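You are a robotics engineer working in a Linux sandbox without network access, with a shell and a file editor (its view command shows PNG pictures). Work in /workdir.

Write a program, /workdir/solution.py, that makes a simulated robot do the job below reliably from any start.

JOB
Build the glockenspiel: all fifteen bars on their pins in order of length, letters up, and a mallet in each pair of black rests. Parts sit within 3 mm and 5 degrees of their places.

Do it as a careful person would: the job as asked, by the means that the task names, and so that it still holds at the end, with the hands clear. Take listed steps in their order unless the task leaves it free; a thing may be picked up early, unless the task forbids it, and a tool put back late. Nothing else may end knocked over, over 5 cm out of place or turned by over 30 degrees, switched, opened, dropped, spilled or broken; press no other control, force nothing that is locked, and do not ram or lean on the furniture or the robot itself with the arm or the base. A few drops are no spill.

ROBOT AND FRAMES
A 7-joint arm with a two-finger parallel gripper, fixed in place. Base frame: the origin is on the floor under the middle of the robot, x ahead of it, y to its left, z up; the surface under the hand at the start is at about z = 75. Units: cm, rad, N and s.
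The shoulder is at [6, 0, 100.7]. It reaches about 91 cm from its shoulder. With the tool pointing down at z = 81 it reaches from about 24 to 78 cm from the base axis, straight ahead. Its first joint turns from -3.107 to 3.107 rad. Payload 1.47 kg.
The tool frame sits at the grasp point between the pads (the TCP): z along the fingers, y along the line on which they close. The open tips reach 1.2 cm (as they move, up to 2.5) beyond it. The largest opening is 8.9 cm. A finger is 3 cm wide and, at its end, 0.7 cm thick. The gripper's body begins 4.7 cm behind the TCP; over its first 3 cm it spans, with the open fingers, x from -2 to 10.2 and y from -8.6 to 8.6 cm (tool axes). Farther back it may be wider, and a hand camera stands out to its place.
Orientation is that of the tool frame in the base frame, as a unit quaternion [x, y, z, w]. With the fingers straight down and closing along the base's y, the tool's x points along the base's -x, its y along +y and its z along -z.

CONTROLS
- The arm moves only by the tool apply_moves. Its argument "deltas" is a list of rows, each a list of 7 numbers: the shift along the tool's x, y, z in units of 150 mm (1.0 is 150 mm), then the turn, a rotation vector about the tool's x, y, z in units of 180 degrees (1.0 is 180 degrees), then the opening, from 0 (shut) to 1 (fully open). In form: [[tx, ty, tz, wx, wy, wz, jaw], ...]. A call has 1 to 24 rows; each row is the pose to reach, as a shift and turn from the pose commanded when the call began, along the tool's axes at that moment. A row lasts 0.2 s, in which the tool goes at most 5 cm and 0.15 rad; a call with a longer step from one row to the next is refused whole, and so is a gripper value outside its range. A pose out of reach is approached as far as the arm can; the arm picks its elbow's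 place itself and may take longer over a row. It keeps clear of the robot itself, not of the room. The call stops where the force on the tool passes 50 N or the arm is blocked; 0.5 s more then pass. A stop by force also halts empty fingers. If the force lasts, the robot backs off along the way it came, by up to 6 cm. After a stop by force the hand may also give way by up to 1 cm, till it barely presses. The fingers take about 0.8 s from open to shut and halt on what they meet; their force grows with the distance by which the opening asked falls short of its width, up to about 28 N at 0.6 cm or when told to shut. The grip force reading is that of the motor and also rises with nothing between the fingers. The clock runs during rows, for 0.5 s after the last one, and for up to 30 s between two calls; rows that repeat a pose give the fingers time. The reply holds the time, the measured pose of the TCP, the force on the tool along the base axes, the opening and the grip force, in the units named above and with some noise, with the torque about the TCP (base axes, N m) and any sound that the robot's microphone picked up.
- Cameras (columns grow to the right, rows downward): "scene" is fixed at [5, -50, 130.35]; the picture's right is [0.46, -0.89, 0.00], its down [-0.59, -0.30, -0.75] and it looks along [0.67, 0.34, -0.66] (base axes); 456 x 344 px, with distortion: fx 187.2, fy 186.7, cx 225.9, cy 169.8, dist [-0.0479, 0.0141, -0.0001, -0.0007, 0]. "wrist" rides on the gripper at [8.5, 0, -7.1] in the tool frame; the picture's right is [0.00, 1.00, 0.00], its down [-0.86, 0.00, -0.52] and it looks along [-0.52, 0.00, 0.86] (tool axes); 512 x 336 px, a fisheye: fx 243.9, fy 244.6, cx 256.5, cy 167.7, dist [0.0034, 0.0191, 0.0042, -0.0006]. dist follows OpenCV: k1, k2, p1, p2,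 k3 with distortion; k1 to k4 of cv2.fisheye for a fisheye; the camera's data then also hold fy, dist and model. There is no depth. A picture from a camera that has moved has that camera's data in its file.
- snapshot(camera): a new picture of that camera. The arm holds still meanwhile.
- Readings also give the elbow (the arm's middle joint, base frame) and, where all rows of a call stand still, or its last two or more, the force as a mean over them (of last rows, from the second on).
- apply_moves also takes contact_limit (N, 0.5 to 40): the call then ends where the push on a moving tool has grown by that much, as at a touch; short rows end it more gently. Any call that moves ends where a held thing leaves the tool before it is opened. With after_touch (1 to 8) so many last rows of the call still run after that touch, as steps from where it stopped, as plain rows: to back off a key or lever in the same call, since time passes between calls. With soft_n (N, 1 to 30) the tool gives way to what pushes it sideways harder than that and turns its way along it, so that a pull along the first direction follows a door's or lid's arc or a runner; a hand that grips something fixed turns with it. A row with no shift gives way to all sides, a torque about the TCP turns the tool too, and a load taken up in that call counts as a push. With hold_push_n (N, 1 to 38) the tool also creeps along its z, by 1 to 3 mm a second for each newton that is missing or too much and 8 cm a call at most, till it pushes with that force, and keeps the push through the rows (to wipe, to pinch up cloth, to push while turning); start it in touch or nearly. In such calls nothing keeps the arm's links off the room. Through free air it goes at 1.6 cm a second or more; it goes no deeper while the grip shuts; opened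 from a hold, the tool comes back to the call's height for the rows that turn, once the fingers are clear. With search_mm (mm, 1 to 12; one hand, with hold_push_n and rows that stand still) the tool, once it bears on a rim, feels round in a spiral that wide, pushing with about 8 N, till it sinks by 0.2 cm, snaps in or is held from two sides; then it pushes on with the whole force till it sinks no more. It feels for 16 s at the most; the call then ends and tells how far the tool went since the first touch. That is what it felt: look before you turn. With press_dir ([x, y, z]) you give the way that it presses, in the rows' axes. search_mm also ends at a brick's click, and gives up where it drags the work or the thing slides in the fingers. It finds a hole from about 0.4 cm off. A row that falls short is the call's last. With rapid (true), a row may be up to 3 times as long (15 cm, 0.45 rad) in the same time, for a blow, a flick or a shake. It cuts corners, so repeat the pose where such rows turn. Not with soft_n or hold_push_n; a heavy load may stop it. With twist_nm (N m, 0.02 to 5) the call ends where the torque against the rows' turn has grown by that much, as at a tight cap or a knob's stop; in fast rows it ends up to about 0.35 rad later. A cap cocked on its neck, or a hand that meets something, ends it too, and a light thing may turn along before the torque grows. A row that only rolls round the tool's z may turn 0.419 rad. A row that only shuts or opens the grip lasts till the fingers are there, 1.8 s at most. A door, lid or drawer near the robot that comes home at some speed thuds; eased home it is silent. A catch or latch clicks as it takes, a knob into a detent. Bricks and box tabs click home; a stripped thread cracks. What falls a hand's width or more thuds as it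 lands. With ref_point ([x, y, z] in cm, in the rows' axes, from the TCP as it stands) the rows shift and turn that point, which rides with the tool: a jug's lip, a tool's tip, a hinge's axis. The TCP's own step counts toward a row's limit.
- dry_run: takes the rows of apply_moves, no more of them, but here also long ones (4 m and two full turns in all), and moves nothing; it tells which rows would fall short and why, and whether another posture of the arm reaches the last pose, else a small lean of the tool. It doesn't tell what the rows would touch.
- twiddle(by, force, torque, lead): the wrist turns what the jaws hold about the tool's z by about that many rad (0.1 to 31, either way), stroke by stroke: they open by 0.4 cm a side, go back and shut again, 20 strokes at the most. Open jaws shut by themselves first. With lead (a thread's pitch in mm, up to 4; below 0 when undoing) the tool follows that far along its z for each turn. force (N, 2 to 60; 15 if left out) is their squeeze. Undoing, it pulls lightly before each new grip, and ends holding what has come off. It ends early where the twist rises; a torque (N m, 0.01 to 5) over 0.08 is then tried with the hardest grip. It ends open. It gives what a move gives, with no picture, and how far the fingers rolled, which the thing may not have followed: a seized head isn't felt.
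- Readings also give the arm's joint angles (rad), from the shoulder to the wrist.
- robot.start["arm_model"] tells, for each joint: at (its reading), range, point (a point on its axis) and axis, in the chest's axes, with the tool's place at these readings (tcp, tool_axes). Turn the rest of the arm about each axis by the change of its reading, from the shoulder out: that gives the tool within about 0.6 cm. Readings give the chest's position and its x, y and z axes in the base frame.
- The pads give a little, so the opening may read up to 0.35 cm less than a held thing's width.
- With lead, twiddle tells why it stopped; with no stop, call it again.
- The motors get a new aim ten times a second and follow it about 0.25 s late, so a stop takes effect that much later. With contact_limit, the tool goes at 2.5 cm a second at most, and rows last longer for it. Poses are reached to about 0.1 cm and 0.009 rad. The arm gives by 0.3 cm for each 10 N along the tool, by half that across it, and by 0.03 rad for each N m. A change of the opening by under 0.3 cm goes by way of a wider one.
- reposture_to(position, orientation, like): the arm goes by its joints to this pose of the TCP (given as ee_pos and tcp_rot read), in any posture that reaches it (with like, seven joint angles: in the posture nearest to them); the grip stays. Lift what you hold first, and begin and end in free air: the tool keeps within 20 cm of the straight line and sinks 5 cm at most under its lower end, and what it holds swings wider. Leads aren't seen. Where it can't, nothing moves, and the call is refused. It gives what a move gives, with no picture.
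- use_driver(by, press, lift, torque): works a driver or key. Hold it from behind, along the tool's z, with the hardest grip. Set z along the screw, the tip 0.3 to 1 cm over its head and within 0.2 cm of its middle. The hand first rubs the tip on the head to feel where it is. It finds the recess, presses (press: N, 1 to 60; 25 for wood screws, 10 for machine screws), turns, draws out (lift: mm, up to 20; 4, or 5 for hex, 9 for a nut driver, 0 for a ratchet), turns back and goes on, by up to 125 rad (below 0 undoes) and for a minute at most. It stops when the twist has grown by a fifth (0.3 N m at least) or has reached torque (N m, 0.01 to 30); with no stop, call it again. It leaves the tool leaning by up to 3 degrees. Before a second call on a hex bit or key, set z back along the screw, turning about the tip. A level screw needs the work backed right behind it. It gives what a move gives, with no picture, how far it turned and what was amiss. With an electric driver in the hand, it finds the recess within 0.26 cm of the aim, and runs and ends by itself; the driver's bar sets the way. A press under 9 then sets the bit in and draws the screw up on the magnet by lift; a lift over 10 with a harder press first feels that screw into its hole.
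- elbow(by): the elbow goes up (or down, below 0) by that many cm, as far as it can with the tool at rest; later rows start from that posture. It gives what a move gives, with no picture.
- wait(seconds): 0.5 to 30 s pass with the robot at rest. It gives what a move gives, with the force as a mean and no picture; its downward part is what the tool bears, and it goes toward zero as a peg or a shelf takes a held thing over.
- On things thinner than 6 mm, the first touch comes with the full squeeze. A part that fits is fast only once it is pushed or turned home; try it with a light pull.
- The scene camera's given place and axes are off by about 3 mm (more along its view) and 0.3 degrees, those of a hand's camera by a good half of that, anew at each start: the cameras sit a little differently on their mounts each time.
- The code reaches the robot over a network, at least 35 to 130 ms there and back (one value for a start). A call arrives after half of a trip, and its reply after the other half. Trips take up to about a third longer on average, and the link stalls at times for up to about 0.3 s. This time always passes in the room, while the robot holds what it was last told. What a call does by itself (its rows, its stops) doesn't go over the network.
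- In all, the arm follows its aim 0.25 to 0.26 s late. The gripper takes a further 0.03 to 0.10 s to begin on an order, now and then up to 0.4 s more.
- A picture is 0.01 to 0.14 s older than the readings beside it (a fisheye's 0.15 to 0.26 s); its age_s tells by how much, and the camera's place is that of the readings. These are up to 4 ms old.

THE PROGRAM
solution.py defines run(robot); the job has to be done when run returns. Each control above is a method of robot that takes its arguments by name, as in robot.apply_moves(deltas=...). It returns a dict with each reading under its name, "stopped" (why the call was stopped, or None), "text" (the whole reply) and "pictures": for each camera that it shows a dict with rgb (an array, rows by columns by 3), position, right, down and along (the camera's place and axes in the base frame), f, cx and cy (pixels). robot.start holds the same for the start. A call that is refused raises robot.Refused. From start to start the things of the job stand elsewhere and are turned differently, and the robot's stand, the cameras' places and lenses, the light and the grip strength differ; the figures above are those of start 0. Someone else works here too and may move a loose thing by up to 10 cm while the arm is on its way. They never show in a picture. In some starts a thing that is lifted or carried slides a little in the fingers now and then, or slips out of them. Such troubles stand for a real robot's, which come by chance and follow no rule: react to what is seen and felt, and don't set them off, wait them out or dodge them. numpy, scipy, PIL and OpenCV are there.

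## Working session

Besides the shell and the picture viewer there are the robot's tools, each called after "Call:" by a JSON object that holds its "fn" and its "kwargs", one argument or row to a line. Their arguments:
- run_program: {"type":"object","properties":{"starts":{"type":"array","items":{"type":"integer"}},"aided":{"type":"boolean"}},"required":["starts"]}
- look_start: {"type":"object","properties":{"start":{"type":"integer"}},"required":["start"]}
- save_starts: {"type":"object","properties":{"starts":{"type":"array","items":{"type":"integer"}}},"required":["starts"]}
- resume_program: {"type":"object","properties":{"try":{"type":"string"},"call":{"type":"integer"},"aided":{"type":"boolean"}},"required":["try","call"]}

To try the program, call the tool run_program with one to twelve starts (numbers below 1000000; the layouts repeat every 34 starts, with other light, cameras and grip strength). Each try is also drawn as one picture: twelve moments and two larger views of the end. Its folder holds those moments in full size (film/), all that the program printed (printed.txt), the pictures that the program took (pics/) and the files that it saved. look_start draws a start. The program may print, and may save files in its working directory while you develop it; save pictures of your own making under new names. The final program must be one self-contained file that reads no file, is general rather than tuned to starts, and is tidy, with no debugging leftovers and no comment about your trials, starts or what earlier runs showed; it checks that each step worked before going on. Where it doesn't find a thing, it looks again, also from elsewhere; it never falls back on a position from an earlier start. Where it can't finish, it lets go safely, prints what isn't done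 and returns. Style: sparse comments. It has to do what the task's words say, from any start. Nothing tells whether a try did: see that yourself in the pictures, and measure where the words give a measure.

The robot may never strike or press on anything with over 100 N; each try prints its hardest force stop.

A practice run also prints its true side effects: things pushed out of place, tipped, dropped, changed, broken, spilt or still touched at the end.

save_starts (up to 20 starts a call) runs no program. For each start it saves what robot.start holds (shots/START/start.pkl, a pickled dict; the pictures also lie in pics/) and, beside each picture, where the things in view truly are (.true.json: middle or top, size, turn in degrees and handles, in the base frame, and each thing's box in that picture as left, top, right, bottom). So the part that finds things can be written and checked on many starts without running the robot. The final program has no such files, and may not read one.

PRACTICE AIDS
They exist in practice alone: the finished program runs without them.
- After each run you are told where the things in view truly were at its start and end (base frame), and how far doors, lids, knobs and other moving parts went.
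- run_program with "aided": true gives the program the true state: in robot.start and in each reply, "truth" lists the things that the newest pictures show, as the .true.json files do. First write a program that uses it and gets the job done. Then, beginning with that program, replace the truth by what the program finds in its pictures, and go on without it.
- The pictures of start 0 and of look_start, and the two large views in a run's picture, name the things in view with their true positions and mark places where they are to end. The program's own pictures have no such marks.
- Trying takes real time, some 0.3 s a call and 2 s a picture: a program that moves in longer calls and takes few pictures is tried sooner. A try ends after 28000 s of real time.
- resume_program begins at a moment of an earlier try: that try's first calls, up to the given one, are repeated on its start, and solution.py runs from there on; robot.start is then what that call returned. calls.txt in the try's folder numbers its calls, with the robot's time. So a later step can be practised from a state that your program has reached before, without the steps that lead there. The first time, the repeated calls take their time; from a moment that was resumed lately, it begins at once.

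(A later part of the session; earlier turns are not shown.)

```bash
cd /workdir && cat src/c_parts.py src/d_find.py
```

```text
class Part:
    """A rigid part. Subclasses give its outline in groups, each brighter inside in one image."""

    def __init__(self, p, R, note=0.0):
        self.p, self.R, self.note = np.array(p, float), R, note

    def world(self, points):
        return points @ self.R.T + self.p

    def local(self, points):
        return (points - self.p) @ self.R

    def moved(self, step):
        return type(self)(self.world(step[:3]), self.R @ turn(step[3:6]), self.note + step[6])

    def carried(self, shift, rotation=np.eye(3)):
        return type(self)(rotation @ self.p + shift, rotation @ self.R, self.note)

    @staticmethod
    def join(*groups):
        """Stacks (group number, points, tangents, outward normals, shown) into one outline."""
        columns = [[], [], [], [], []]
        for number, points, along, outward, shown in groups:
            values = (points, along + 0 * points, outward + 0 * points,
                      np.full(len(points), number), np.ones(len(points), bool) & shown)
            for column, value in zip(columns, values):
                column.append(value)
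        return [np.concatenate(column) for column in columns]


class Bar(Part):
    """Origin in the middle of the top face, x along the bar."""

    @property
    def half(self):
        return bar_length(self.note) / 2

    def hull(self, margin=0.0):
        reach = self.half + margin
        return self.world(lattice(np.linspace(-reach, reach, 9),
                                  (-BAR_HALF - margin, BAR_HALF + margin), (0, -BAR_THICK)))

    def rim(self):
        side = np.linspace(-1, 1, 9)[:, None] * self.half * X + BAR_HALF * Y
        return self.world(np.vstack([side, -side]))

    def contrast(self, view):
        return [view.shine] * 4

    def fitness(self, view):
        sides, *ends, holes = np.nan_to_num(support(self, [view]))
        return 0.25 * sides + 0.25 * max(ends) + 0.5 * holes

    def outline(self, eye):
        along = np.linspace(-1, 1, 18)[:, None] * (self.half - 0.3) * X
        across = np.linspace(-0.7, 0.7, 7)[:, None] * Y
        ring = np.array([level(a) for a in np.arange(12) * np.pi / 6])
        groups = []
        for side in (-1, 1):
            groups += [(0, along + side * BAR_HALF * Y, X, side * Y, True),
                       (1 + (side > 0), across + side * self.half * X, Y, side * X, True),
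                       (3, side * pin_offset(self.note) * X + HOLE_R * ring, np.cross(Z, ring), -ring, True)]
        return self.join(*groups)


class Frame(Part):
    """Origin under the middle of the pins, y toward the long bars, x away from the letters."""

    PINS = np.array([[side * pin_offset(n), (7 - n) * PIN_PITCH, PIN_TOP - PIN_R]
                     for n in NOTES for side in (-1, 1)])
    RESTS = lattice((-REST_X, REST_X), REST_Y, (0,))

    def seat(self, note):
        return Bar(self.world(np.array([0, (7 - note) * PIN_PITCH, FELT + BAR_THICK])), self.R, note)

    def cradle(self, side, way):
        head = np.array([side * REST_X, np.mean(REST_Y) + way * HEAD_TO_MIDDLE, REST_FLOOR + SHAFT_R])
        return Mallet(self.world(head), self.R @ turn(way * np.pi / 2 * Z))

    def relief(self):
        """Points on top of the board, the rails, the pins and the rests."""
        board = lattice(np.linspace(-10, 9, 20), np.linspace(-19.5, 19.5, 40), (BOARD,))
        rails = [(side * pin_offset(note) + edge, (7 - note) * PIN_PITCH, FELT)
                 for note, side, edge in lattice(np.linspace(-0.7, 14.7, 45), (-1, 1), (-0.5, 0.5))]
        rests = [rest + corner * np.r_[REST_HALF, REST_TOP] for rest in self.RESTS for corner in lattice((-1, 1), (-1, 1), (1,))]
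        return self.world(np.vstack([board, rails, self.PINS + PIN_R * Z, rests]))

    def contrast(self, view):
        return [-view.light] * 2

    def outline(self, eye):
        sight = unit(self.PINS - eye)
        aside = unit(np.cross(sight, Z))
        above = np.cross(aside, sight)
        near = np.linalg.norm(self.PINS - eye, axis=1) < 2.2 * eye[2]
        groups = []
        for side, drop in itertools.product((-1, 1), (0.15, 0.55)):
            groups.append((0, self.PINS + side * PIN_R * aside - drop * Z, Z, side * aside, near))
        for angle in (-0.7, 0, 0.7):
            outward = np.cos(angle) * above + np.sin(angle) * aside
            groups.append((0, self.PINS + PIN_R * outward, np.cross(sight, outward), outward, near))
        posts = np.repeat(self.RESTS, 5, axis=0) + np.tile(np.linspace(2.4, REST_TOP - 0.3, 5), 4)[:, None] * Z
        for corner in lattice((-1, 1), (-1, 1), (0,)):
            points = posts + corner * np.r_[REST_HALF, 0]
            facing = ((eye - points) * corner > 0).sum(axis=1)
            near = np.linalg.norm(points - eye, axis=1) < 2.2 * eye[2]
            groups.append((1, points, Z, corner, near & (facing == 1)))
        return self.join(*groups)


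class Mallet(Part):
    """Origin in the middle of the head, x from the handle toward the head."""

    def hull(self, margin=0.0):
        reach = HEAD_R + margin
        return self.world(lattice(np.linspace(-SHAFT_LENGTH, reach, 12), (-reach, reach), (-SHAFT_R, SHAFT_R)))

    def contrast(self, view):
        return [view.blush, view.straw]

    def fitness(self, view):
        return np.nan_to_num(support(self, [view])[0])

    def outline(self, eye):
        sight = unit(-eye)
        aside = unit(np.cross(X, sight))
        ahead = np.cross(sight, aside)
        angles = np.linspace(-2.3, 2.3, 20)[:, None]
        outward = np.cos(angles) * ahead + np.sin(angles) * aside
        shaft = np.linspace(-SHAFT_LENGTH + 0.5, -1.5, 30)[:, None] * X
        return self.join((0, HEAD_R * outward, np.cross(sight, outward), outward, True),
                         (1, shaft + SHAFT_R * aside, X, aside, True),
                         (1, shaft - SHAFT_R * aside, X, -aside, True))


def fit(part, views, freedom, spans=(6, 4, 2.5, 2), mount=None):
    """Lays the part's outline on the pictures' edges.

    freedom: how far the part may plausibly be off in shift, turn (own axes) and note.
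    With mount given, the camera's mounting error is fitted too, in place.
    """
    freedom = np.r_[freedom, np.zeros(6) if mount is None else [0.3] * 3 + [0.006] * 3]
    free = np.flatnonzero(freedom)
    step = np.r_[np.zeros(7), np.zeros(6) if mount is None else mount]

    def misfit(step, found):
        trial, errors = part.moved(step), []
        for view, (pixels, normal, *_) in zip(views, found):
            if mount is not None:
                view.remount(step[7:])
            points = trial.world(trial.outline(trial.local(view.eye))[0])
            errors.append(((view.project(points) - pixels) * normal).sum(axis=1))
        return np.concatenate(errors)

    for span in spans:
        found = [view.edges(part.moved(step), span) for view in views]
        weight = np.concatenate([edges[2] for edges in found])
        error = misfit(step, found)
        slope = np.array([misfit(step + 1e-4 * np.eye(13)[k], found) - error for k in free]).T / 1e-4
        change = np.zeros(len(free))
        for scale in np.geomspace(span, span / 4, 5):
            trust = weight / (1 + ((error + slope @ change) / scale) ** 2) ** 2
            stiffness = np.diag(freedom[free] ** -2.0)
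            change = -np.linalg.solve(slope.T @ (trust[:, None] * slope) + stiffness,
                                      slope.T @ (trust * error) + stiffness @ step[free])
        step[free] += change
        misfit(step, found)
    if mount is not None:
        mount[:] = step[7:]
    return part.moved(step)


def support(part, views):
    """For each group of the outline, the share that lies on edges; nan where too little is in sight."""
    _, _, weight, offset, group, shown = (np.concatenate(c) for c in zip(*(v.edges(part, 2) for v in views)))
    good = (weight > 0.15) & (np.abs(offset) < 1.3)
    return np.array([good[rows].mean() if rows.sum() >= 4 else np.nan
                     for rows in (shown & (group == g) for g in range(group.max() + 1))])



def ground(centre, half, z, cell):
    """A square grid of points on a level plane; rows run along y, columns along x."""
    steps = np.arange(-half, half + cell / 2, cell)
    x, y = np.meshgrid(centre[0] + steps, centre[1] + steps)
    return np.dstack([x, y, np.full_like(x, z)])


def blend(views, image, points):
    """The mean of image(view) at the points, with the nearer views counting for more."""
    total, weights = 0, 1e-9
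    for view in views:
        pixels = view.project(points)
        weight = view.sample(view.clear, pixels) * (30 / np.linalg.norm(points - view.eye, axis=-1)) ** 3
        total, weights = total + weight * view.sample(image(view), pixels), weights + weight
    return (total / weights).astype(np.float32)


def at_height(eye, point, z):
    """Where the line of sight to the point passes through the heights z."""
    return eye + (point - eye) * ((np.asarray(z) - eye[2]) / (point[2] - eye[2]))[..., None]


def axes_along(direction):
    x = unit(direction)
    y = unit(np.cross(Z, x))
    return np.stack([x, y, np.cross(x, y)], axis=-1)


def find_frame(views, centre, half, yaws):
    """Matches the board, its rails and the mat around it; gives the score and the rough pose."""
    base, cell = DESK_Z + TRAY, 0.5
    layers = [(lambda v: v.wood, BOARD), (lambda v: np.maximum(v.felt, v.black) - v.wood, FELT),
              (lambda v: v.mat - v.wood, 0.5), (lambda v: v.black, FELT)]
    maps = [blend(views, image, ground(centre, half + 23, base + z, cell)) for image, z in layers]
    best = (-1, None)
    for yaw in yaws:
        x, y, _ = np.moveaxis(ground(0 * X, 23, 0, cell) @ turn(yaw * Z), 2, 0)
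        edge = np.maximum(np.abs(x + 0.5) - 9.5, np.abs(y) - 19.5)
        rail = np.abs(np.abs(x) - pin_offset(7 - y / PIN_PITCH))
        rest = np.min([np.hypot(x - p[0], y - p[1]) for p in Frame.RESTS], axis=0)
        zones = [(edge < -0.3) & (rail > 1.8), (edge < -0.5) & (rail < 0.6), (edge > 0.4) & (edge < 1.4), rest < 0.7]
        score = sum(share * cv2.matchTemplate(m, np.float32(zone / zone.sum()), cv2.TM_CCORR)
                    for m, zone, share in zip(maps, zones, (0.3, 0.3, 0.25, 0.15)))
        if score.max() > best[0]:
            place = ground(centre, half, base, cell).reshape(-1, 3)[score.argmax()]
            best = (score.max(), Frame(place, turn(yaw * Z)))
    return best


def metal_strips(view, known):
    """The two ends of each strip of metal in the picture that is about as long as a bar."""
    grid = ground(view.eye, 1.3 * (view.eye[2] - DESK_Z), DESK_Z + 2.5, 0.15)
    fresh = view.metal * view.clear
    for bar in known:
        cv2.fillConvexPoly(fresh, view.hull(bar.hull(0.15)), 0)
    contours, _ = cv2.findContours(np.uint8(view.at(fresh, grid) > 0.5), cv2.RETR_EXTERNAL, cv2.CHAIN_APPROX_NONE)
    steps = np.arange(-190, 191)[:, None] * 0.1
    for contour in contours:
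        corners = cv2.approxPolyDP(contour, 2.0, True)[:, 0]
        corners = grid[corners[:, 1], corners[:, 0]]
        for a, b in zip(corners, np.roll(corners, -1, axis=0)):
            if np.linalg.norm(b - a) < 2.5:
                continue
            along = unit(b - a)
            inward = np.cross(along, Z)
            line = (a + b) / 2 + inward + steps * along
            metal = view.at(view.metal, np.array([line - 0.6 * inward, line + 0.6 * inward])).max(axis=0) > 0.5
            metal[[0, -1]] = False
            ends = line[[190 - np.argmin(metal[190::-1]), 190 + np.argmin(metal[190:])]]
            if 7 < np.linalg.norm(ends[1] - ends[0]) < 21 and view.at(view.clear, ends).min() > 0.9:
                yield ends


def raise_bar(ends, eye, views):
    """Of the bars that look like this strip from eye, the one that suits all the views best."""
    heights = DESK_Z + np.arange(0.5, 8.5, 0.4)
    pairs = lattice(heights, heights)
    a, b = at_height(eye, ends[0], pairs[:, 0]), at_height(eye, ends[1], pairs[:, 1])
    length, axes = np.linalg.norm(b - a, axis=1), axes_along(b - a)
    rim = [(s, side, 0, side) for s in np.linspace(-0.9, 0.9, 8) for side in (-1, 1)]
    rim = np.array(rim + [(side, s, side, 0) for s in (-0.6, -0.2, 0.2, 0.6) for side in (-1, 1)])
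    x, y = axes[:, None, :, 0], axes[:, None, :, 1]
    points = (a + b)[:, None] / 2 + rim[:, :1] * (b - a)[:, None] / 2 + rim[:, 1:2] * y
    outward = rim[:, 2:3] * x + rim[:, 3:] * y
    score = -0.01 * np.abs(pairs - DESK_Z - 2.5).sum(axis=1) - (length < 7.3) - (length > 16.8)
    for view, gap in itertools.product(views, (0.2, 0.45)):
        if np.linalg.norm(ends.mean(axis=0) - view.eye) < 1.7 * (view.eye[2] - DESK_Z):
            inside, outside = (view.at(view.metal, points + side * gap * outward) for side in (-1, 1))
            score = score + (view.at(view.clear, points) * (inside - outside - 0.3)).mean(axis=1) / 2
    k = score.argmax()
    return Bar((a[k] + b[k]) / 2, axes[k], np.interp(-length[k], -LENGTHS, NOTES))


def near(part, views, limit=1.5):
    """The views that have the part well in sight."""
    return [v for v in views if v.at(v.clear, part.hull()).mean() > 0.3
            and np.linalg.norm(part.p - v.eye) < limit * (v.eye[2] - part.p[2])]


def is_bar(bar, views):
    sides, *ends, holes = support(bar, views)
    return sides > 0.45 and holes > 0.65 and np.nansum(ends) > 0.7 and -0.7 < bar.note < 14.7


def find_bars(views, known=()):
    found = []
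    for view in views:
        for ends in metal_strips(view, known):
            if any(np.abs(bar.local(at_height(view.eye, ends.mean(axis=0), bar.p[2])))[:2].max() < 1.2
                   for bar in found):
                continue
            bar = raise_bar(ends, view.eye, views)
            seen = near(bar, views)
            if seen:
                bar = fit(bar, seen, [1, 1, 0.7, 0.05, 0.1, 0.1, 1.5])
                if is_bar(bar, seen) and all(np.hypot(*(bar.p - other.p)[:2]) > 1.6 for other in [*found, *known]):
                    found.append(bar)
    return found


def edge_strength(view, fresh, points, inward):
    """How much the points look like an edge of metal that no known bar accounts for."""
    inside, outside = view.project(points + 0.2 * inward), view.project(points - 0.2 * inward)
    step = ramp(view.sample(view.shine, inside) - view.sample(view.shine, outside), 3, 16)
    return step * ramp(view.sample(view.metal, inside), 0, 0.4) * view.at(fresh, points)


def straight_edges(view, fresh):
    """The ends of such edges in one picture, with the metal on their left."""
    grid = ground(view.eye, view.eye[2] - DESK_Z, DESK_Z + 3, 0.15)
    lines = cv2.createLineSegmentDetector().detect(np.uint8(np.clip(1.3 * view.at(view.shine, grid), 0, 255)))[0]
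    for line in [] if lines is None else lines.reshape(-1, 2, 2):
        a, b = grid[0, 0] + 0.15 * np.c_[line, [0, 0]]
        for a, b in ((a, b), (b, a)) if np.linalg.norm(b - a) > 3 else ():
            if edge_strength(view, fresh, np.linspace(a, b, 12), unit(np.cross(Z, b - a))).mean() > 0.45:
                yield a, b


def raise_stray(a, b, eye, masked):
    """Finds the heights of an edge's ends, then the face's other edge and its length; gives a score and the bar."""
    def strength(points, inward):
        seen = sum(view.at(view.clear, points) for view, _ in masked)
        return sum(edge_strength(view, fresh, points, inward) for view, fresh in masked) / np.maximum(seen, 2.5)

    heights = DESK_Z + np.arange(0.5, 9, 0.25)
    pairs = lattice(heights, heights)
    lines = np.linspace(at_height(eye, a, pairs[:, 0]), at_height(eye, b, pairs[:, 1]), 12, axis=1)
    axes = axes_along(lines[:, -1] - lines[:, 0])
    k = (strength(lines, axes[:, None, :, 1]).mean(axis=1) - 0.1 * np.abs(axes[:, 2, 0])).argmax()
    (x, y, z), middle = axes[k].T, lines[k].mean(axis=0)
    faces = np.array([width * (np.cos(roll) * y + np.sin(roll) * z)
                      for width, roll in lattice((BAR_THICK + 0.1, 2 * BAR_HALF + 0.1), np.linspace(-1.1, 1.1, 23))])
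    face = faces[strength(lines[k] + faces[:, None], -y).mean(axis=1).argmax()]
    edge = middle + np.arange(-15, 15, 0.2)[:, None] * x
    sides = np.array([strength(edge, y), strength(edge + face, -y)])
    gain = np.r_[0, np.cumsum(sides.mean(axis=0) - 0.25)]
    first, last = gain[:76].argmin(), 76 + gain[76:].argmax()
    length = 0.2 * (last - first)
    bar = Bar(edge[first:last].mean(axis=0) + face / 2, axes[k], np.interp(-length, -LENGTHS, NOTES))
    means = sides[:, first:last].mean(axis=1)
    metal = blend([view for view, _ in masked], lambda v: v.metal, edge[first:last] + face / 2).mean()
    return means.mean() * min(length / 8, 1) * (4.5 < length < 18 and means.min() > 0.2 and metal > 0.65), bar


def find_strays(views, known):
    """Bars that lie on edge, aslant or across others. Each is given by the face that is uppermost."""
    masked, found = [], []
    for view in views:
        fresh = view.clear.copy()
        cv2.polylines(fresh, [np.int32(16 * view.project(bar.rim())) for bar in known], True, 0, 3, shift=4)
        masked.append((view, fresh))
    for view, fresh in masked:
        for a, b in straight_edges(view, fresh):
            close = sorted(masked, key=lambda entry: np.linalg.norm(entry[0].eye - (a + b) / 2))[:4]
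            found.append(raise_stray(a, b, view.eye, close))
    strays = []
    for score, bar in sorted(found, key=lambda entry: -entry[0]):
        if score > 0.4 and all((np.abs(other.local(bar.p)) > (other.half, 2, 3)).any() for other in strays):
            strays.append(bar)
    return strays


def glyph(letter):
    image = np.zeros((141, 141), np.uint8)
    cv2.polylines(image, [np.int32(70 + np.reshape(STROKES[letter], (-1, 2)) * [5, -5])], False, 255)
    image = cv2.dilate(image, cv2.getStructuringElement(cv2.MORPH_ELLIPSE, (15, 11)))
    return -np.float32(cv2.GaussianBlur(image, (0, 0), 8)[::5, ::5])


def read_bar(bar, view):
    """Names the bar by size and letter, with its x toward the letter's top (None if in doubt); and the likeness."""
    steps = np.arange(-16, 17) * -0.05
    patch = view.at(view.light, bar.world(lattice(steps, steps, (0,)))).reshape(33, 33)
    patches = patch, patch[::-1, ::-1].copy()
    likeness = np.array([[cv2.matchTemplate(patch, glyph(LETTERS[n % 7]), cv2.TM_CCOEFF_NORMED).max()
                          for patch in patches] for n in NOTES])
    merit = likeness.max(axis=1) - 0.08 * (np.array(NOTES) - bar.note) ** 2
    runner_up, best = np.argsort(merit)[-2:]
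    note("  read", best, likeness[best], merit[best] - merit[runner_up])
    sure = likeness[best].max() > 0.75 and merit[best] - merit[runner_up] > 0.06
    named = Bar(bar.p, bar.R @ turn(likeness[best].argmax() * np.pi * Z), int(best))
    return named if sure else None, likeness[best].max()


def red_balls(view):
    grid = ground(view.eye, 1.3 * (view.eye[2] - DESK_Z), DESK_Z + 2, 0.15)
    _, _, stats, centres = cv2.connectedComponentsWithStats(np.uint8(view.at(view.red * view.clear, grid) > 0.4))
    for (_, _, width, height, area), centre in zip(stats, centres):
        if 50 < area < 330 and area > 0.5 * max(width, height) ** 2:
            yield grid[0, 0] + 0.15 * np.r_[centre, 0]


def raise_mallet(ball, eye, views):
    """Finds the head's height, and from there the direction of a pale ridge as long as a shaft."""
    heads = at_height(eye, ball, DESK_Z + np.arange(0.7, 8.5, 0.15))
    ring = np.array([level(a) for a in np.arange(8) * np.pi / 4])
    inside, outside = (blend(views, lambda v: v.red, heads[:, None] + r * ring) for r in (0.7, 1.3))
    head = heads[((inside - outside).mean(axis=1) - 0.01 * heads[:, 2]).argmax()]
    rises = (head[2] - DESK_Z - np.arange(0.4, 7, 0.6)) / SHAFT_LENGTH
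    axes = axes_along(np.array([level(a) + rise * Z for a, rise in lattice(np.radians(np.arange(360)), rises)]))
    shafts = head - np.linspace(2, SHAFT_LENGTH - 0.7, 20)[:, None] * axes[:, None, :, 0]
    middle, left, right = (blend(views, lambda v: v.straw, shafts + s * axes[:, None, :, 1]) for s in (0, -0.7, 0.7))
    ridge = np.clip(middle - np.maximum(left, right), -3, 15)
    return Mallet(head, axes[ridge.mean(axis=1).argmax()])


def is_mallet(mallet, views):
    head, shaft = support(mallet, views)
    return head > 0.55 and shaft > 0.25


def find_mallets(views):
    found = []
    for view in views:
        for ball in red_balls(view):
            if any(np.linalg.norm(at_height(view.eye, ball, m.p[2]) - m.p) < 1.2 for m in found):
                continue
            seen = [v for v in views if np.linalg.norm(ball - v.eye) < 1.7 * (v.eye[2] - ball[2])]
            mallet = raise_mallet(ball, view.eye, seen or [view])
            seen = near(mallet, views)
            if seen:
                mallet = fit(mallet, seen, [1, 1, 0.5, 0, 0.04, 0.05, 0], spans=(5, 3.5, 2.5, 2))
                if is_mallet(mallet, seen) and all(np.linalg.norm(mallet.p - m.p) > 1.2 for m in found):
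                    found.append(mallet)
    return found


def clutter(view, mallet, back, aside):
    """How uneven the ground is where the fingers would come down on both sides of the shaft."""
    prints = [lattice(np.linspace(-1.8, 1.8, 19) - back, aside + side * np.linspace(1.0, 2.3, 8), (0,))
              for side in (-1, 1)]
    return view.at(view.mat, mallet.world(np.array(prints))).std(axis=1).sum()
```

```bash
cd /workdir && cat src/e_hand.py src/z_dev.py; sed -n 1,230p src/f_job.py
```

```text
def tool(yaw, lean=(0.0, 0.0)):
    """Tool axes with the camera's side toward yaw and the fingers leaning from straight down by lean."""
    return turn([lean[1], -lean[0], 0]) @ turn(yaw * Z) @ np.diag([1.0, -1, -1])


def azimuth(p):
    return heading(p - SHOULDER)


def radius(p):
    return np.linalg.norm((p - SHOULDER)[:2])


def coordinates(p, R):
    lean = unit(R[:2, 2]) * np.arccos(np.clip(-R[2, 2], -1, 1))
    yaw = heading(turn([-lean[1], lean[0], 0]) @ R[:, 0])
    return np.r_[p, azimuth(p) + wrap(yaw - azimuth(p)), lean]


def spare_reach(p, R):
    arm = p - WRIST_BACK * R[:, 2] - SHOULDER
    along = arm @ R[:, 2]
    return ARM_SPAN - np.hypot(along, np.linalg.norm(arm - along * R[:, 2]) - WRIST_SIDE)


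def lowest_tip(p, R):
    return p[2] + TIP * R[2, 2] - FINGER_HALF * abs(R[2, 0])


class Setback(Exception):
    """A step has failed, and the scene must be looked at afresh."""


class Hand:
    """Moves the tool in the base frame and keeps track of the commanded pose."""

    def __init__(self, robot):
        self.robot, self.reply = robot, robot.start
        self.aim = coordinates(self.p, self.R)
        self.astray = True
        self.jaw = 1.0
        self.mount = np.zeros(6)

    @property
    def p(self):
        return np.array(self.reply["ee_pos"], float)

    @property
    def R(self):
        return Rotation.from_quat(self.reply["tcp_rot"]).as_matrix()

    @property
    def opening(self):
        return self.reply["opening"]

    @property
    def pose(self):
        return self.aim[:3], tool(self.aim[3], self.aim[4:])

    def call(self, control, **arguments):
        try:
            self.reply = getattr(self.robot, control)(**arguments)
        except self.robot.Refused as refusal:
            raise Setback(refusal)

    def send(self, path, options):
        axes = self.pose[1]
        turns = Rotation.from_matrix([axes.T @ tool(q[3], q[4:]) for q in path]).as_rotvec()
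        rows = np.c_[(path[:, :3] - self.aim[:3]) @ axes / 15, turns / np.pi, np.full(len(path), self.jaw)]
        self.call("apply_moves", deltas=rows.tolist(), **options)
        knots = np.vstack([self.aim, path])
        line = np.vstack([np.linspace(a, b, 100) for a, b in zip(knots, knots[1:])])
        gap = line - coordinates(self.p, self.R)
        gap = np.linalg.norm(np.c_[gap[:, :3], 10 * wrap(gap[:, 3:])], axis=1)
        k = gap.argmin() if self.reply["stopped"] else -1
        short = "out of reach" in self.reply["text"] or gap[k] > 1.2
        self.aim = coordinates(self.p, self.R) if short else line[k]
        if short or gap[k] > 0.6: note("  gap", gap[k], short, self.reply["stopped"], self.reply["joint angles"])
        arrived = not (short or self.reply["stopped"])
        self.astray |= not arrived
        return arrived

    def follow(self, poses, opening=None, step=4.0, settle=0, **options):
        """Passes through the poses (position, axes), as far as they are in reach; False if it was stopped."""
        if opening is not None:
            self.jaw = min((opening + 0.15) / 9.4, 1.0) if opening else 0.0
        path = [self.aim]
        for p, R in poses:
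            goal = coordinates(p, R)
            change = goal - path[-1]
            count = np.ceil(max(1, np.linalg.norm(change[:3]) / step, np.linalg.norm(change[3:]) / 0.135))
            path += list(np.linspace(path[-1], goal, int(count) + 1)[1:])
        path = np.array(path[1:] + [path[-1]] * settle)
        for q in path:
            q[:3] -= 1.1 * max(0.2 - spare_reach(q[:3], tool(q[3], q[4:])), 0) * level(azimuth(q[:3]))
        return all(self.send(path[first:first + 22], options) for first in range(0, len(path), 22))

    def unwind(self):
        """Sets all joints afresh, high over the desk, with the elbow on top."""
        self.rise_to(HIGH)
        angle = np.clip(azimuth(self.p), -0.4, 0.9)
        p, R = SHOULDER + 42 * level(angle) + 2 * Z, tool(angle)
        self.follow([(p, self.pose[1])])
        if self.p[2] < HIGH:
            raise Setback("the arm is stuck")
        self.call("reposture_to", position=p.tolist(), orientation=Rotation.from_matrix(R).as_quat().tolist(),
                  like=[angle, 0, 0, 1.9, 0, 1.4, 0])
        self.astray = bool(self.reply["stopped"])
        self.aim = coordinates(self.p, self.R) if self.astray else coordinates(p, R)
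        note("  unwound", self.p - p, self.reply["joint angles"])

    def mind_elbow(self):
        """Unwinds the arm if the elbow has wandered sideways, or a stop has left the commanded pose in doubt."""
        aside = axes_along(self.p - WRIST_BACK * self.R[:, 2] - SHOULDER)[:, 1]
        if self.astray or abs((self.reply["elbow"] - SHOULDER) @ aside) > 17 or abs(self.reply["joint angles"][2]) > 1.4:
            self.unwind()

    def travel(self, p, R, height, opening=None, settle=2):
        """Goes up to at least that height, across, and down to the pose."""
        here, axes = self.pose
        legs = [(np.r_[here[:2], height], axes)] if here[2] < height - 0.1 else []
        legs += [(np.r_[p[:2], height], R)] if p[2] < height - 0.1 else []
        if not self.follow(legs + [(p, R)], opening, settle=settle):
            raise Setback(self.reply["stopped"] or "the arm fell short")

    def lower(self, p, R, force):
        """Goes down to the pose, the last bit slowly; False if it touched something first."""
        top = min(1.35, self.aim[2] - p[2])
        return self.follow([(p + h * Z, R) for h in np.linspace(top, 0, 10)], contact_limit=force)

    def rise_to(self, z):
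        p, R = self.pose
        if p[2] < z:
            self.follow([(np.r_[p[:2], z], R)])

    def grip(self, opening):
        self.follow([self.pose], opening)

    def relative(self, part):
        return part.carried(-self.R.T @ self.p, self.R.T)

    def look(self):
        picture = self.robot.snapshot(camera="wrist")["pictures"]["wrist"]
        return View(picture, self.p, self.R, self.opening, self.mount)


import pickle as _pickle, traceback as _tb


class _Recorder:
    def __init__(self, robot):
        self._r, self.start, self.Refused, self.log = robot, robot.start, robot.Refused, []
        self._keep("start", {}, robot.start)

    def _keep(self, name, kw, reply):
        reply = dict(reply)
        reply["pictures"] = {c: {**p, "rgb": cv2.imencode(".png", np.asarray(p["rgb"]))[1]}
                             for c, p in reply.get("pictures", {}).items()}
        self.log.append((name, kw, reply))

    def __getattr__(self, name):
        def call(**kw):
            reply = getattr(self._r, name)(**kw)
            self._keep(name, kw, reply)
            return reply
        return call


_run = run
_print = print


def print(*args):
    _print(*args)
    note("!!", *args)


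_NOTES = []
np.set_printoptions(precision=2, suppress=True, linewidth=250, legacy="1.25")


def note(*args):
    text = " ".join(f"{a:.2f}" if isinstance(a, (float, np.floating)) else str(a) for a in args)
    _NOTES.append(f"{len(_REC.log) - 1:4d} {text}")


def run(robot):
    rec = _Recorder(robot)
    globals()["_REC"] = rec
    try:
        _run(rec)
    finally:
        open("notes.txt", "w").write("\n".join(_NOTES) + "\n")
        _pickle.dump(rec.log, open("log.pkl", "wb"))


def note(*args):
    pass


def tool_for(held, target):
    """The tool's pose that brings the held part (in the tool's frame) to the target's pose."""
    R = target.R @ held.R.T
    return target.p - R @ held.p, R


def straightened(part):
    """Takes a part that is level to within the error of measurement as exactly level."""
    return type(part)(part.p, turn(heading(part.R[:, 0]) * Z), part.note) if part.R[2, 2] > 0.998 else part


def outbound(part):
    """The level direction along the part that leads away from the robot."""
    return level(heading(part.R[:, 0] * np.copysign(1, part.R[:, 0] @ level(azimuth(part.p)))))


def roomiest(poses):
    """The first of the poses that is neither too far nor too near for the arm."""
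    return max(poses, key=lambda pose: min(spare_reach(*pose), 42 - spare_reach(*pose), 3))


def bar_grasp(bar, way=1, offset=0.0):
    """The pose for gripping a bar, pitched as little as the reach allows."""
    outward = np.sign(bar.R[:, 0] @ level(azimuth(bar.p)))
    for pitch in np.arange(0, 0.21, 0.04):
        R = bar.R @ turn(-outward * pitch * Y) @ np.diag([way, -way, -1.0])
        depth = BAR_THICK + 0.25 - FINGER_HALF * np.sin(pitch)
        p = bar.world(offset * X - depth * Z) - TIP * R[:, 2]
        if spare_reach(p, R) > 1.0:
            break
    return p, R


def mallet_grasp(mallet, back=7.0, aside=0.0):
    """The pose for gripping the shaft that far behind the head."""
    p = mallet.world(np.array([-back, aside, 0])) + (TIP - 0.5) * Z
    return np.r_[p[:2], max(p[2], DESK_Z + TIP + 0.1)], tool(heading(mallet.R[:, 0]))


def hook_pose(edge, away):
    """The pose in which the fingers, leaning outward, reach just over and behind an edge."""
    for lean in np.arange(0.5, 1.15, 0.02):
        R = tool(heading(away), lean * away[:2])
        p = edge + 0.5 * (np.tan(lean) * away - Z) - TIP * R[:, 2] + FINGER_HALF * R[:, 0]
        if spare_reach(p, R) > 1.0:
            return p, R
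    raise Setback("a part is out of reach")


class Builder:
    def __init__(self, robot):
        self.hand = Hand(robot)
        self.frame, self.located = None, False
        self.seated, self.rested = set(), {}
        self.bars, self.strays, self.mallets = [], [], []
        self.homes, self.once_seated = {}, set()
        self.picked_at = None
        self.failures = []

    @property
    def cruise(self):
        return self.frame.p[2] + PIN_TOP + 4.3

    @property
    def outward(self):
        return self.frame.R[:, 0] * np.sign(self.frame.R[:, 0] @ (self.frame.p - SHOULDER))

    def height_for(self, p):
        """The travel height: low over the tray, high where other things may stand."""
        x, y, _ = self.frame.local(p)
        return self.cruise if abs(x) < 18 and abs(y) < 45 else HIGH

    def descend(self, p, R, force, opening=None):
        """Comes over the pose, clear of the pins, and goes down to it; False if it touched something first."""
        height = max(self.cruise, p[2] + 2.5)
        self.hand.travel(np.r_[p[:2], height], R, height, opening, settle=0)
        return self.hand.lower(p, R, force)

    def look_from(self, eye, yaw):
        R = tool(yaw, 0.3 * level(yaw)[:2])
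        p = eye - R @ CAMERA
        p += max(32 - radius(p), 0) * level(azimuth(p))
        self.hand.mind_elbow()
        self.hand.travel(p, R, HIGH, opening=9)
        return self.hand.look()

    def locate_frame(self):
        views = []
        for angle, distance in ((0, 54), (0.8, 54), (0.4, 44), (-0.7, 54), (1.5, 54), (0.4, 64), (-1.4, 54)):
            views.append(self.look_from(np.r_[SHOULDER[:2], 112] + distance * level(angle), angle))
            if len(views) > 1:
                score, frame = find_frame(views, 30 * X, 70, np.radians(np.arange(0, 360, 4)))
                if score > 0.4:
                    self.frame = fit(frame, views, [1, 1, 0, 0, 0, 0.05, 0])
                    self.located = self.calibrate()
                    if self.located:
                        return
        raise Setback("the frame was not found")

    def calibrate(self):
        """Fits the frame and the camera's mounting error to close views from all sides."""
        yaw, aside, views = heading(self.outward), np.cross(Z, self.outward), []
        for place, spin, tilt in ((9, 0, 0.3), (6, 1.5, 0), (-9, 0, -0.3), (-6, -1.5, 0), (0, -1.3, 0.4)):
            R = tool(yaw + spin, tilt * level(yaw + spin)[:2])
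            self.hand.travel(self.frame.p + place * aside + 11.5 * Z, R, self.cruise)
            views.append(self.hand.look())
        self.frame = fit(self.frame, views, [1, 1, 0.3, 0, 0, 0.1, 0], (12, 8, 6, 4, 2.5, 2), self.hand.mount)
        note("frame", self.frame.p, self.hand.mount, support(self.frame, views))
        return support(self.frame, views)[0] > 0.7

    def survey(self, sweep):
        """Looks over the whole tray and sorts the parts into placed and loose ones."""
        out, aside = self.outward, np.cross(Z, self.outward)
        places = np.array([(5, -38), (5, -19), (18, -13), (5, 0), (18, 13), (5, 19), (5, 38)], float)
        places += [(0, 0), (-7, 6), (9, -6), (0, 10)][sweep % 4]
        eyes = [self.frame.p + x * out + y * aside + 33 * Z for x, y in places]
        eyes = eyes if (self.hand.p - self.frame.p) @ aside < 0 else eyes[::-1]
        views = [self.look_from(eye, heading(out)) for eye in eyes]
        self.follow_frame(views)
        self.once_seated |= self.seated
        self.seated = {n for n in NOTES if self.is_seated(n, views)}
        self.rested = {side: way for side, way in CRADLES if self.head_offset(side, way, views).max() < 0.5
                       and (side in self.rested or self.is_rested(side, way))}
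        heads = [self.frame.cradle(*rest).p for rest in self.rested.items()]
        self.sort_bars(views)
        self.mallets = self.in_turn(m for m in find_mallets(views) if all(np.linalg.norm(m.p - p) > 1.2 for p in heads))
        note("survey", self.frame.p, support(self.frame, views), sorted(self.seated), self.rested,
             np.array([b.note for b in self.bars]), [(m.p, self.frame.local(m.p)) for m in self.mallets])

    def sort_bars(self, views):
        """Tells the bars that lie flat beside the frame from the strays, which lie on it or askew."""
        loose = self.in_turn(find_bars(views, [self.frame.seat(n) for n in self.seated]))
        self.bars = [b for b in loose if b.R[2, 2] > 0.985 and not self.within(b, 10, 20) and self.tries(b) % 3 < 2]
        self.strays = []
        if len(self.seated) + len(self.bars) < len(NOTES):
            known = self.bars + [self.frame.seat(n) for n in self.seated | self.once_seated]
            strays = [bar for bar in find_strays(views, known) if self.within(bar, 22, 46)]
            strays += [bar for bar in loose if bar not in self.bars]
            self.strays = sorted(strays, key=lambda bar: (self.tries(bar), -round(2 * bar.p[2])))
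            note("strays", [(self.frame.local(b.p), 2 * b.half, b.R[2]) for b in self.strays])

    def within(self, part, x, y):
        return (np.abs(self.frame.local(part.p)) < (x, y, 9)).all()

    def tries(self, part):
        return sum(np.linalg.norm(part.p - p) < 2 for p in self.failures)

    def in_turn(self, parts):
        """The parts around the tray: those that gave trouble last, else the top and nearest ones first."""
        def rank(part):
            return self.tries(part), self.frame.local(part.p)[2] < RACK + 1, np.linalg.norm(part.p - self.frame.p)

        return sorted((part for part in parts if self.within(part, 36, 58) and radius(part.p) > 16), key=rank)

    def follow_frame(self, views):
        """Keeps up with the frame in case it has been moved."""
        freedom = [0.5, 0.5, 0, 0, 0, 0.03, 0]
        yaws = heading(self.frame.R[:, 0]) + np.radians(np.arange(-40, 41, 2))
        rough = find_frame(views, self.frame.p, 12, yaws)[1]
        rough.p[2] = self.frame.p[2]
        frames = [fit(frame, views, freedom, (4, 2.5, 2)) for frame in (self.frame, rough)]
        self.frame = max(frames, key=lambda frame: np.nansum(support(frame, views)))

    def is_seated(self, number, views):
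        seat = self.frame.seat(number)
        views = near(seat, views, 1.45)
        if not views:
            return False
        bar = fit(seat, views, [0.1, 0.1, 0.2, 0.01, 0.02, 0.02, 0], (3, 2))
        sides, *ends, holes = support(bar, views)
        if sides > 0.2: note("  seat", number, seat.local(bar.p), support(bar, views))
        offset = np.abs(bar.hull() - seat.hull() - BLOOM * Z).max()
        return sides > 0.6 and holes > 0.45 and np.nansum(ends) > 0.6 and offset < 0.3

    def head_offset(self, side, way, views):
        """How far a mallet's head is from this place, along and across the shaft and in height."""
        place = self.frame.cradle(side, way)
        views = near(place, views) or views
        mallet = fit(place, views, [0.5, 0.1, 0.1, 0, 0, 0, 0])
        note("  rested", place.local(mallet.p), support(mallet, views))
        found = support(mallet, views)[0] > 0.25 and blend(views, lambda v: v.red, mallet.p[None] + 0.3 * Z)[0] > 0.3
        return np.abs(place.local(mallet.p)) if found else np.full(3, np.inf)

    def is_rested(self, side, way):
        """Looks from above for the head in its place and the pale shaft between the prongs of both rests."""
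        p, R = mallet_grasp(self.frame.cradle(side, way))
        self.hand.travel(p + 4 * Z, R, self.cruise, settle=0)
        self.hand.follow([self.hand.pose], 4.4, settle=2)
        view = self.hand.look()
        rests = lattice((side * REST_X,), REST_Y, (REST_TOP - 0.1,))[:, None]
        left, middle, right = (view.at(view.light, self.frame.world(rests + np.outer(np.linspace(*span, 7), X))).min(axis=1)
                               for span in ((-0.9, -0.4), (-0.15, 0.15), (0.4, 0.9)))
        placed = (self.head_offset(side, way, [view]) < (0.22, 0.3, 0.3)).all()
        note("  prongs", left, middle, right)
        return placed and (middle > 1.7 * np.maximum(left, right)).all()

    def inspect(self, bar, p, R):
        """Measures and reads a bar from close by, from several places if need be; tells if it is face up."""
        inward, views, lettered = level(heading(self.frame.p - bar.p)), [], False
        self.hand.mind_elbow()
        for shift in (0 * Z, 5 * inward + 1.5 * Z, 1.5 * Z - 5 * R[:, 0]):
            self.hand.travel(p + shift, R, self.height_for(bar.p), opening=4.4)
            views.append(self.hand.look())
            seen = fit(bar, views, [1, 1, 0.4, 0.01, 0.01, 0.1, 1], (14, 8, 4, 2.5, 2))
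            note("  inspect", seen.p, bar.local(seen.p), seen.note, support(seen, views))
            if not is_bar(seen, views):
                raise Setback("a bar is not where it was")
            named, likeness = read_bar(seen, views[-1])
            lettered |= likeness > 0.6
            if named and named.note not in self.seated:
                named = fit(named, views, [0.3, 0.3, 0.3, 0.01, 0.02, 0.03, 0], (4, 3, 2))
                note("bar", named.note, 0, named.p, heading(named.R[:, 0]), support(named, views), self.hand.reply["t"])
                return straightened(named), True
        if lettered:
            raise Setback("a bar's letter cannot be read")
        return straightened(seen), False

    def study(self, mallet):
        """Measures a loose mallet from two places, which gives its height and slope too."""
        p, R = mallet_grasp(mallet, 6.0)
        aside = mallet.R[:, 1] * np.sign((mallet.R[:, 1] @ level(azimuth(p))) * (40 - radius(p)))
        views = []
        self.hand.mind_elbow()
        for shift, height in ((6, self.height_for(p)), (0, self.cruise)):
```

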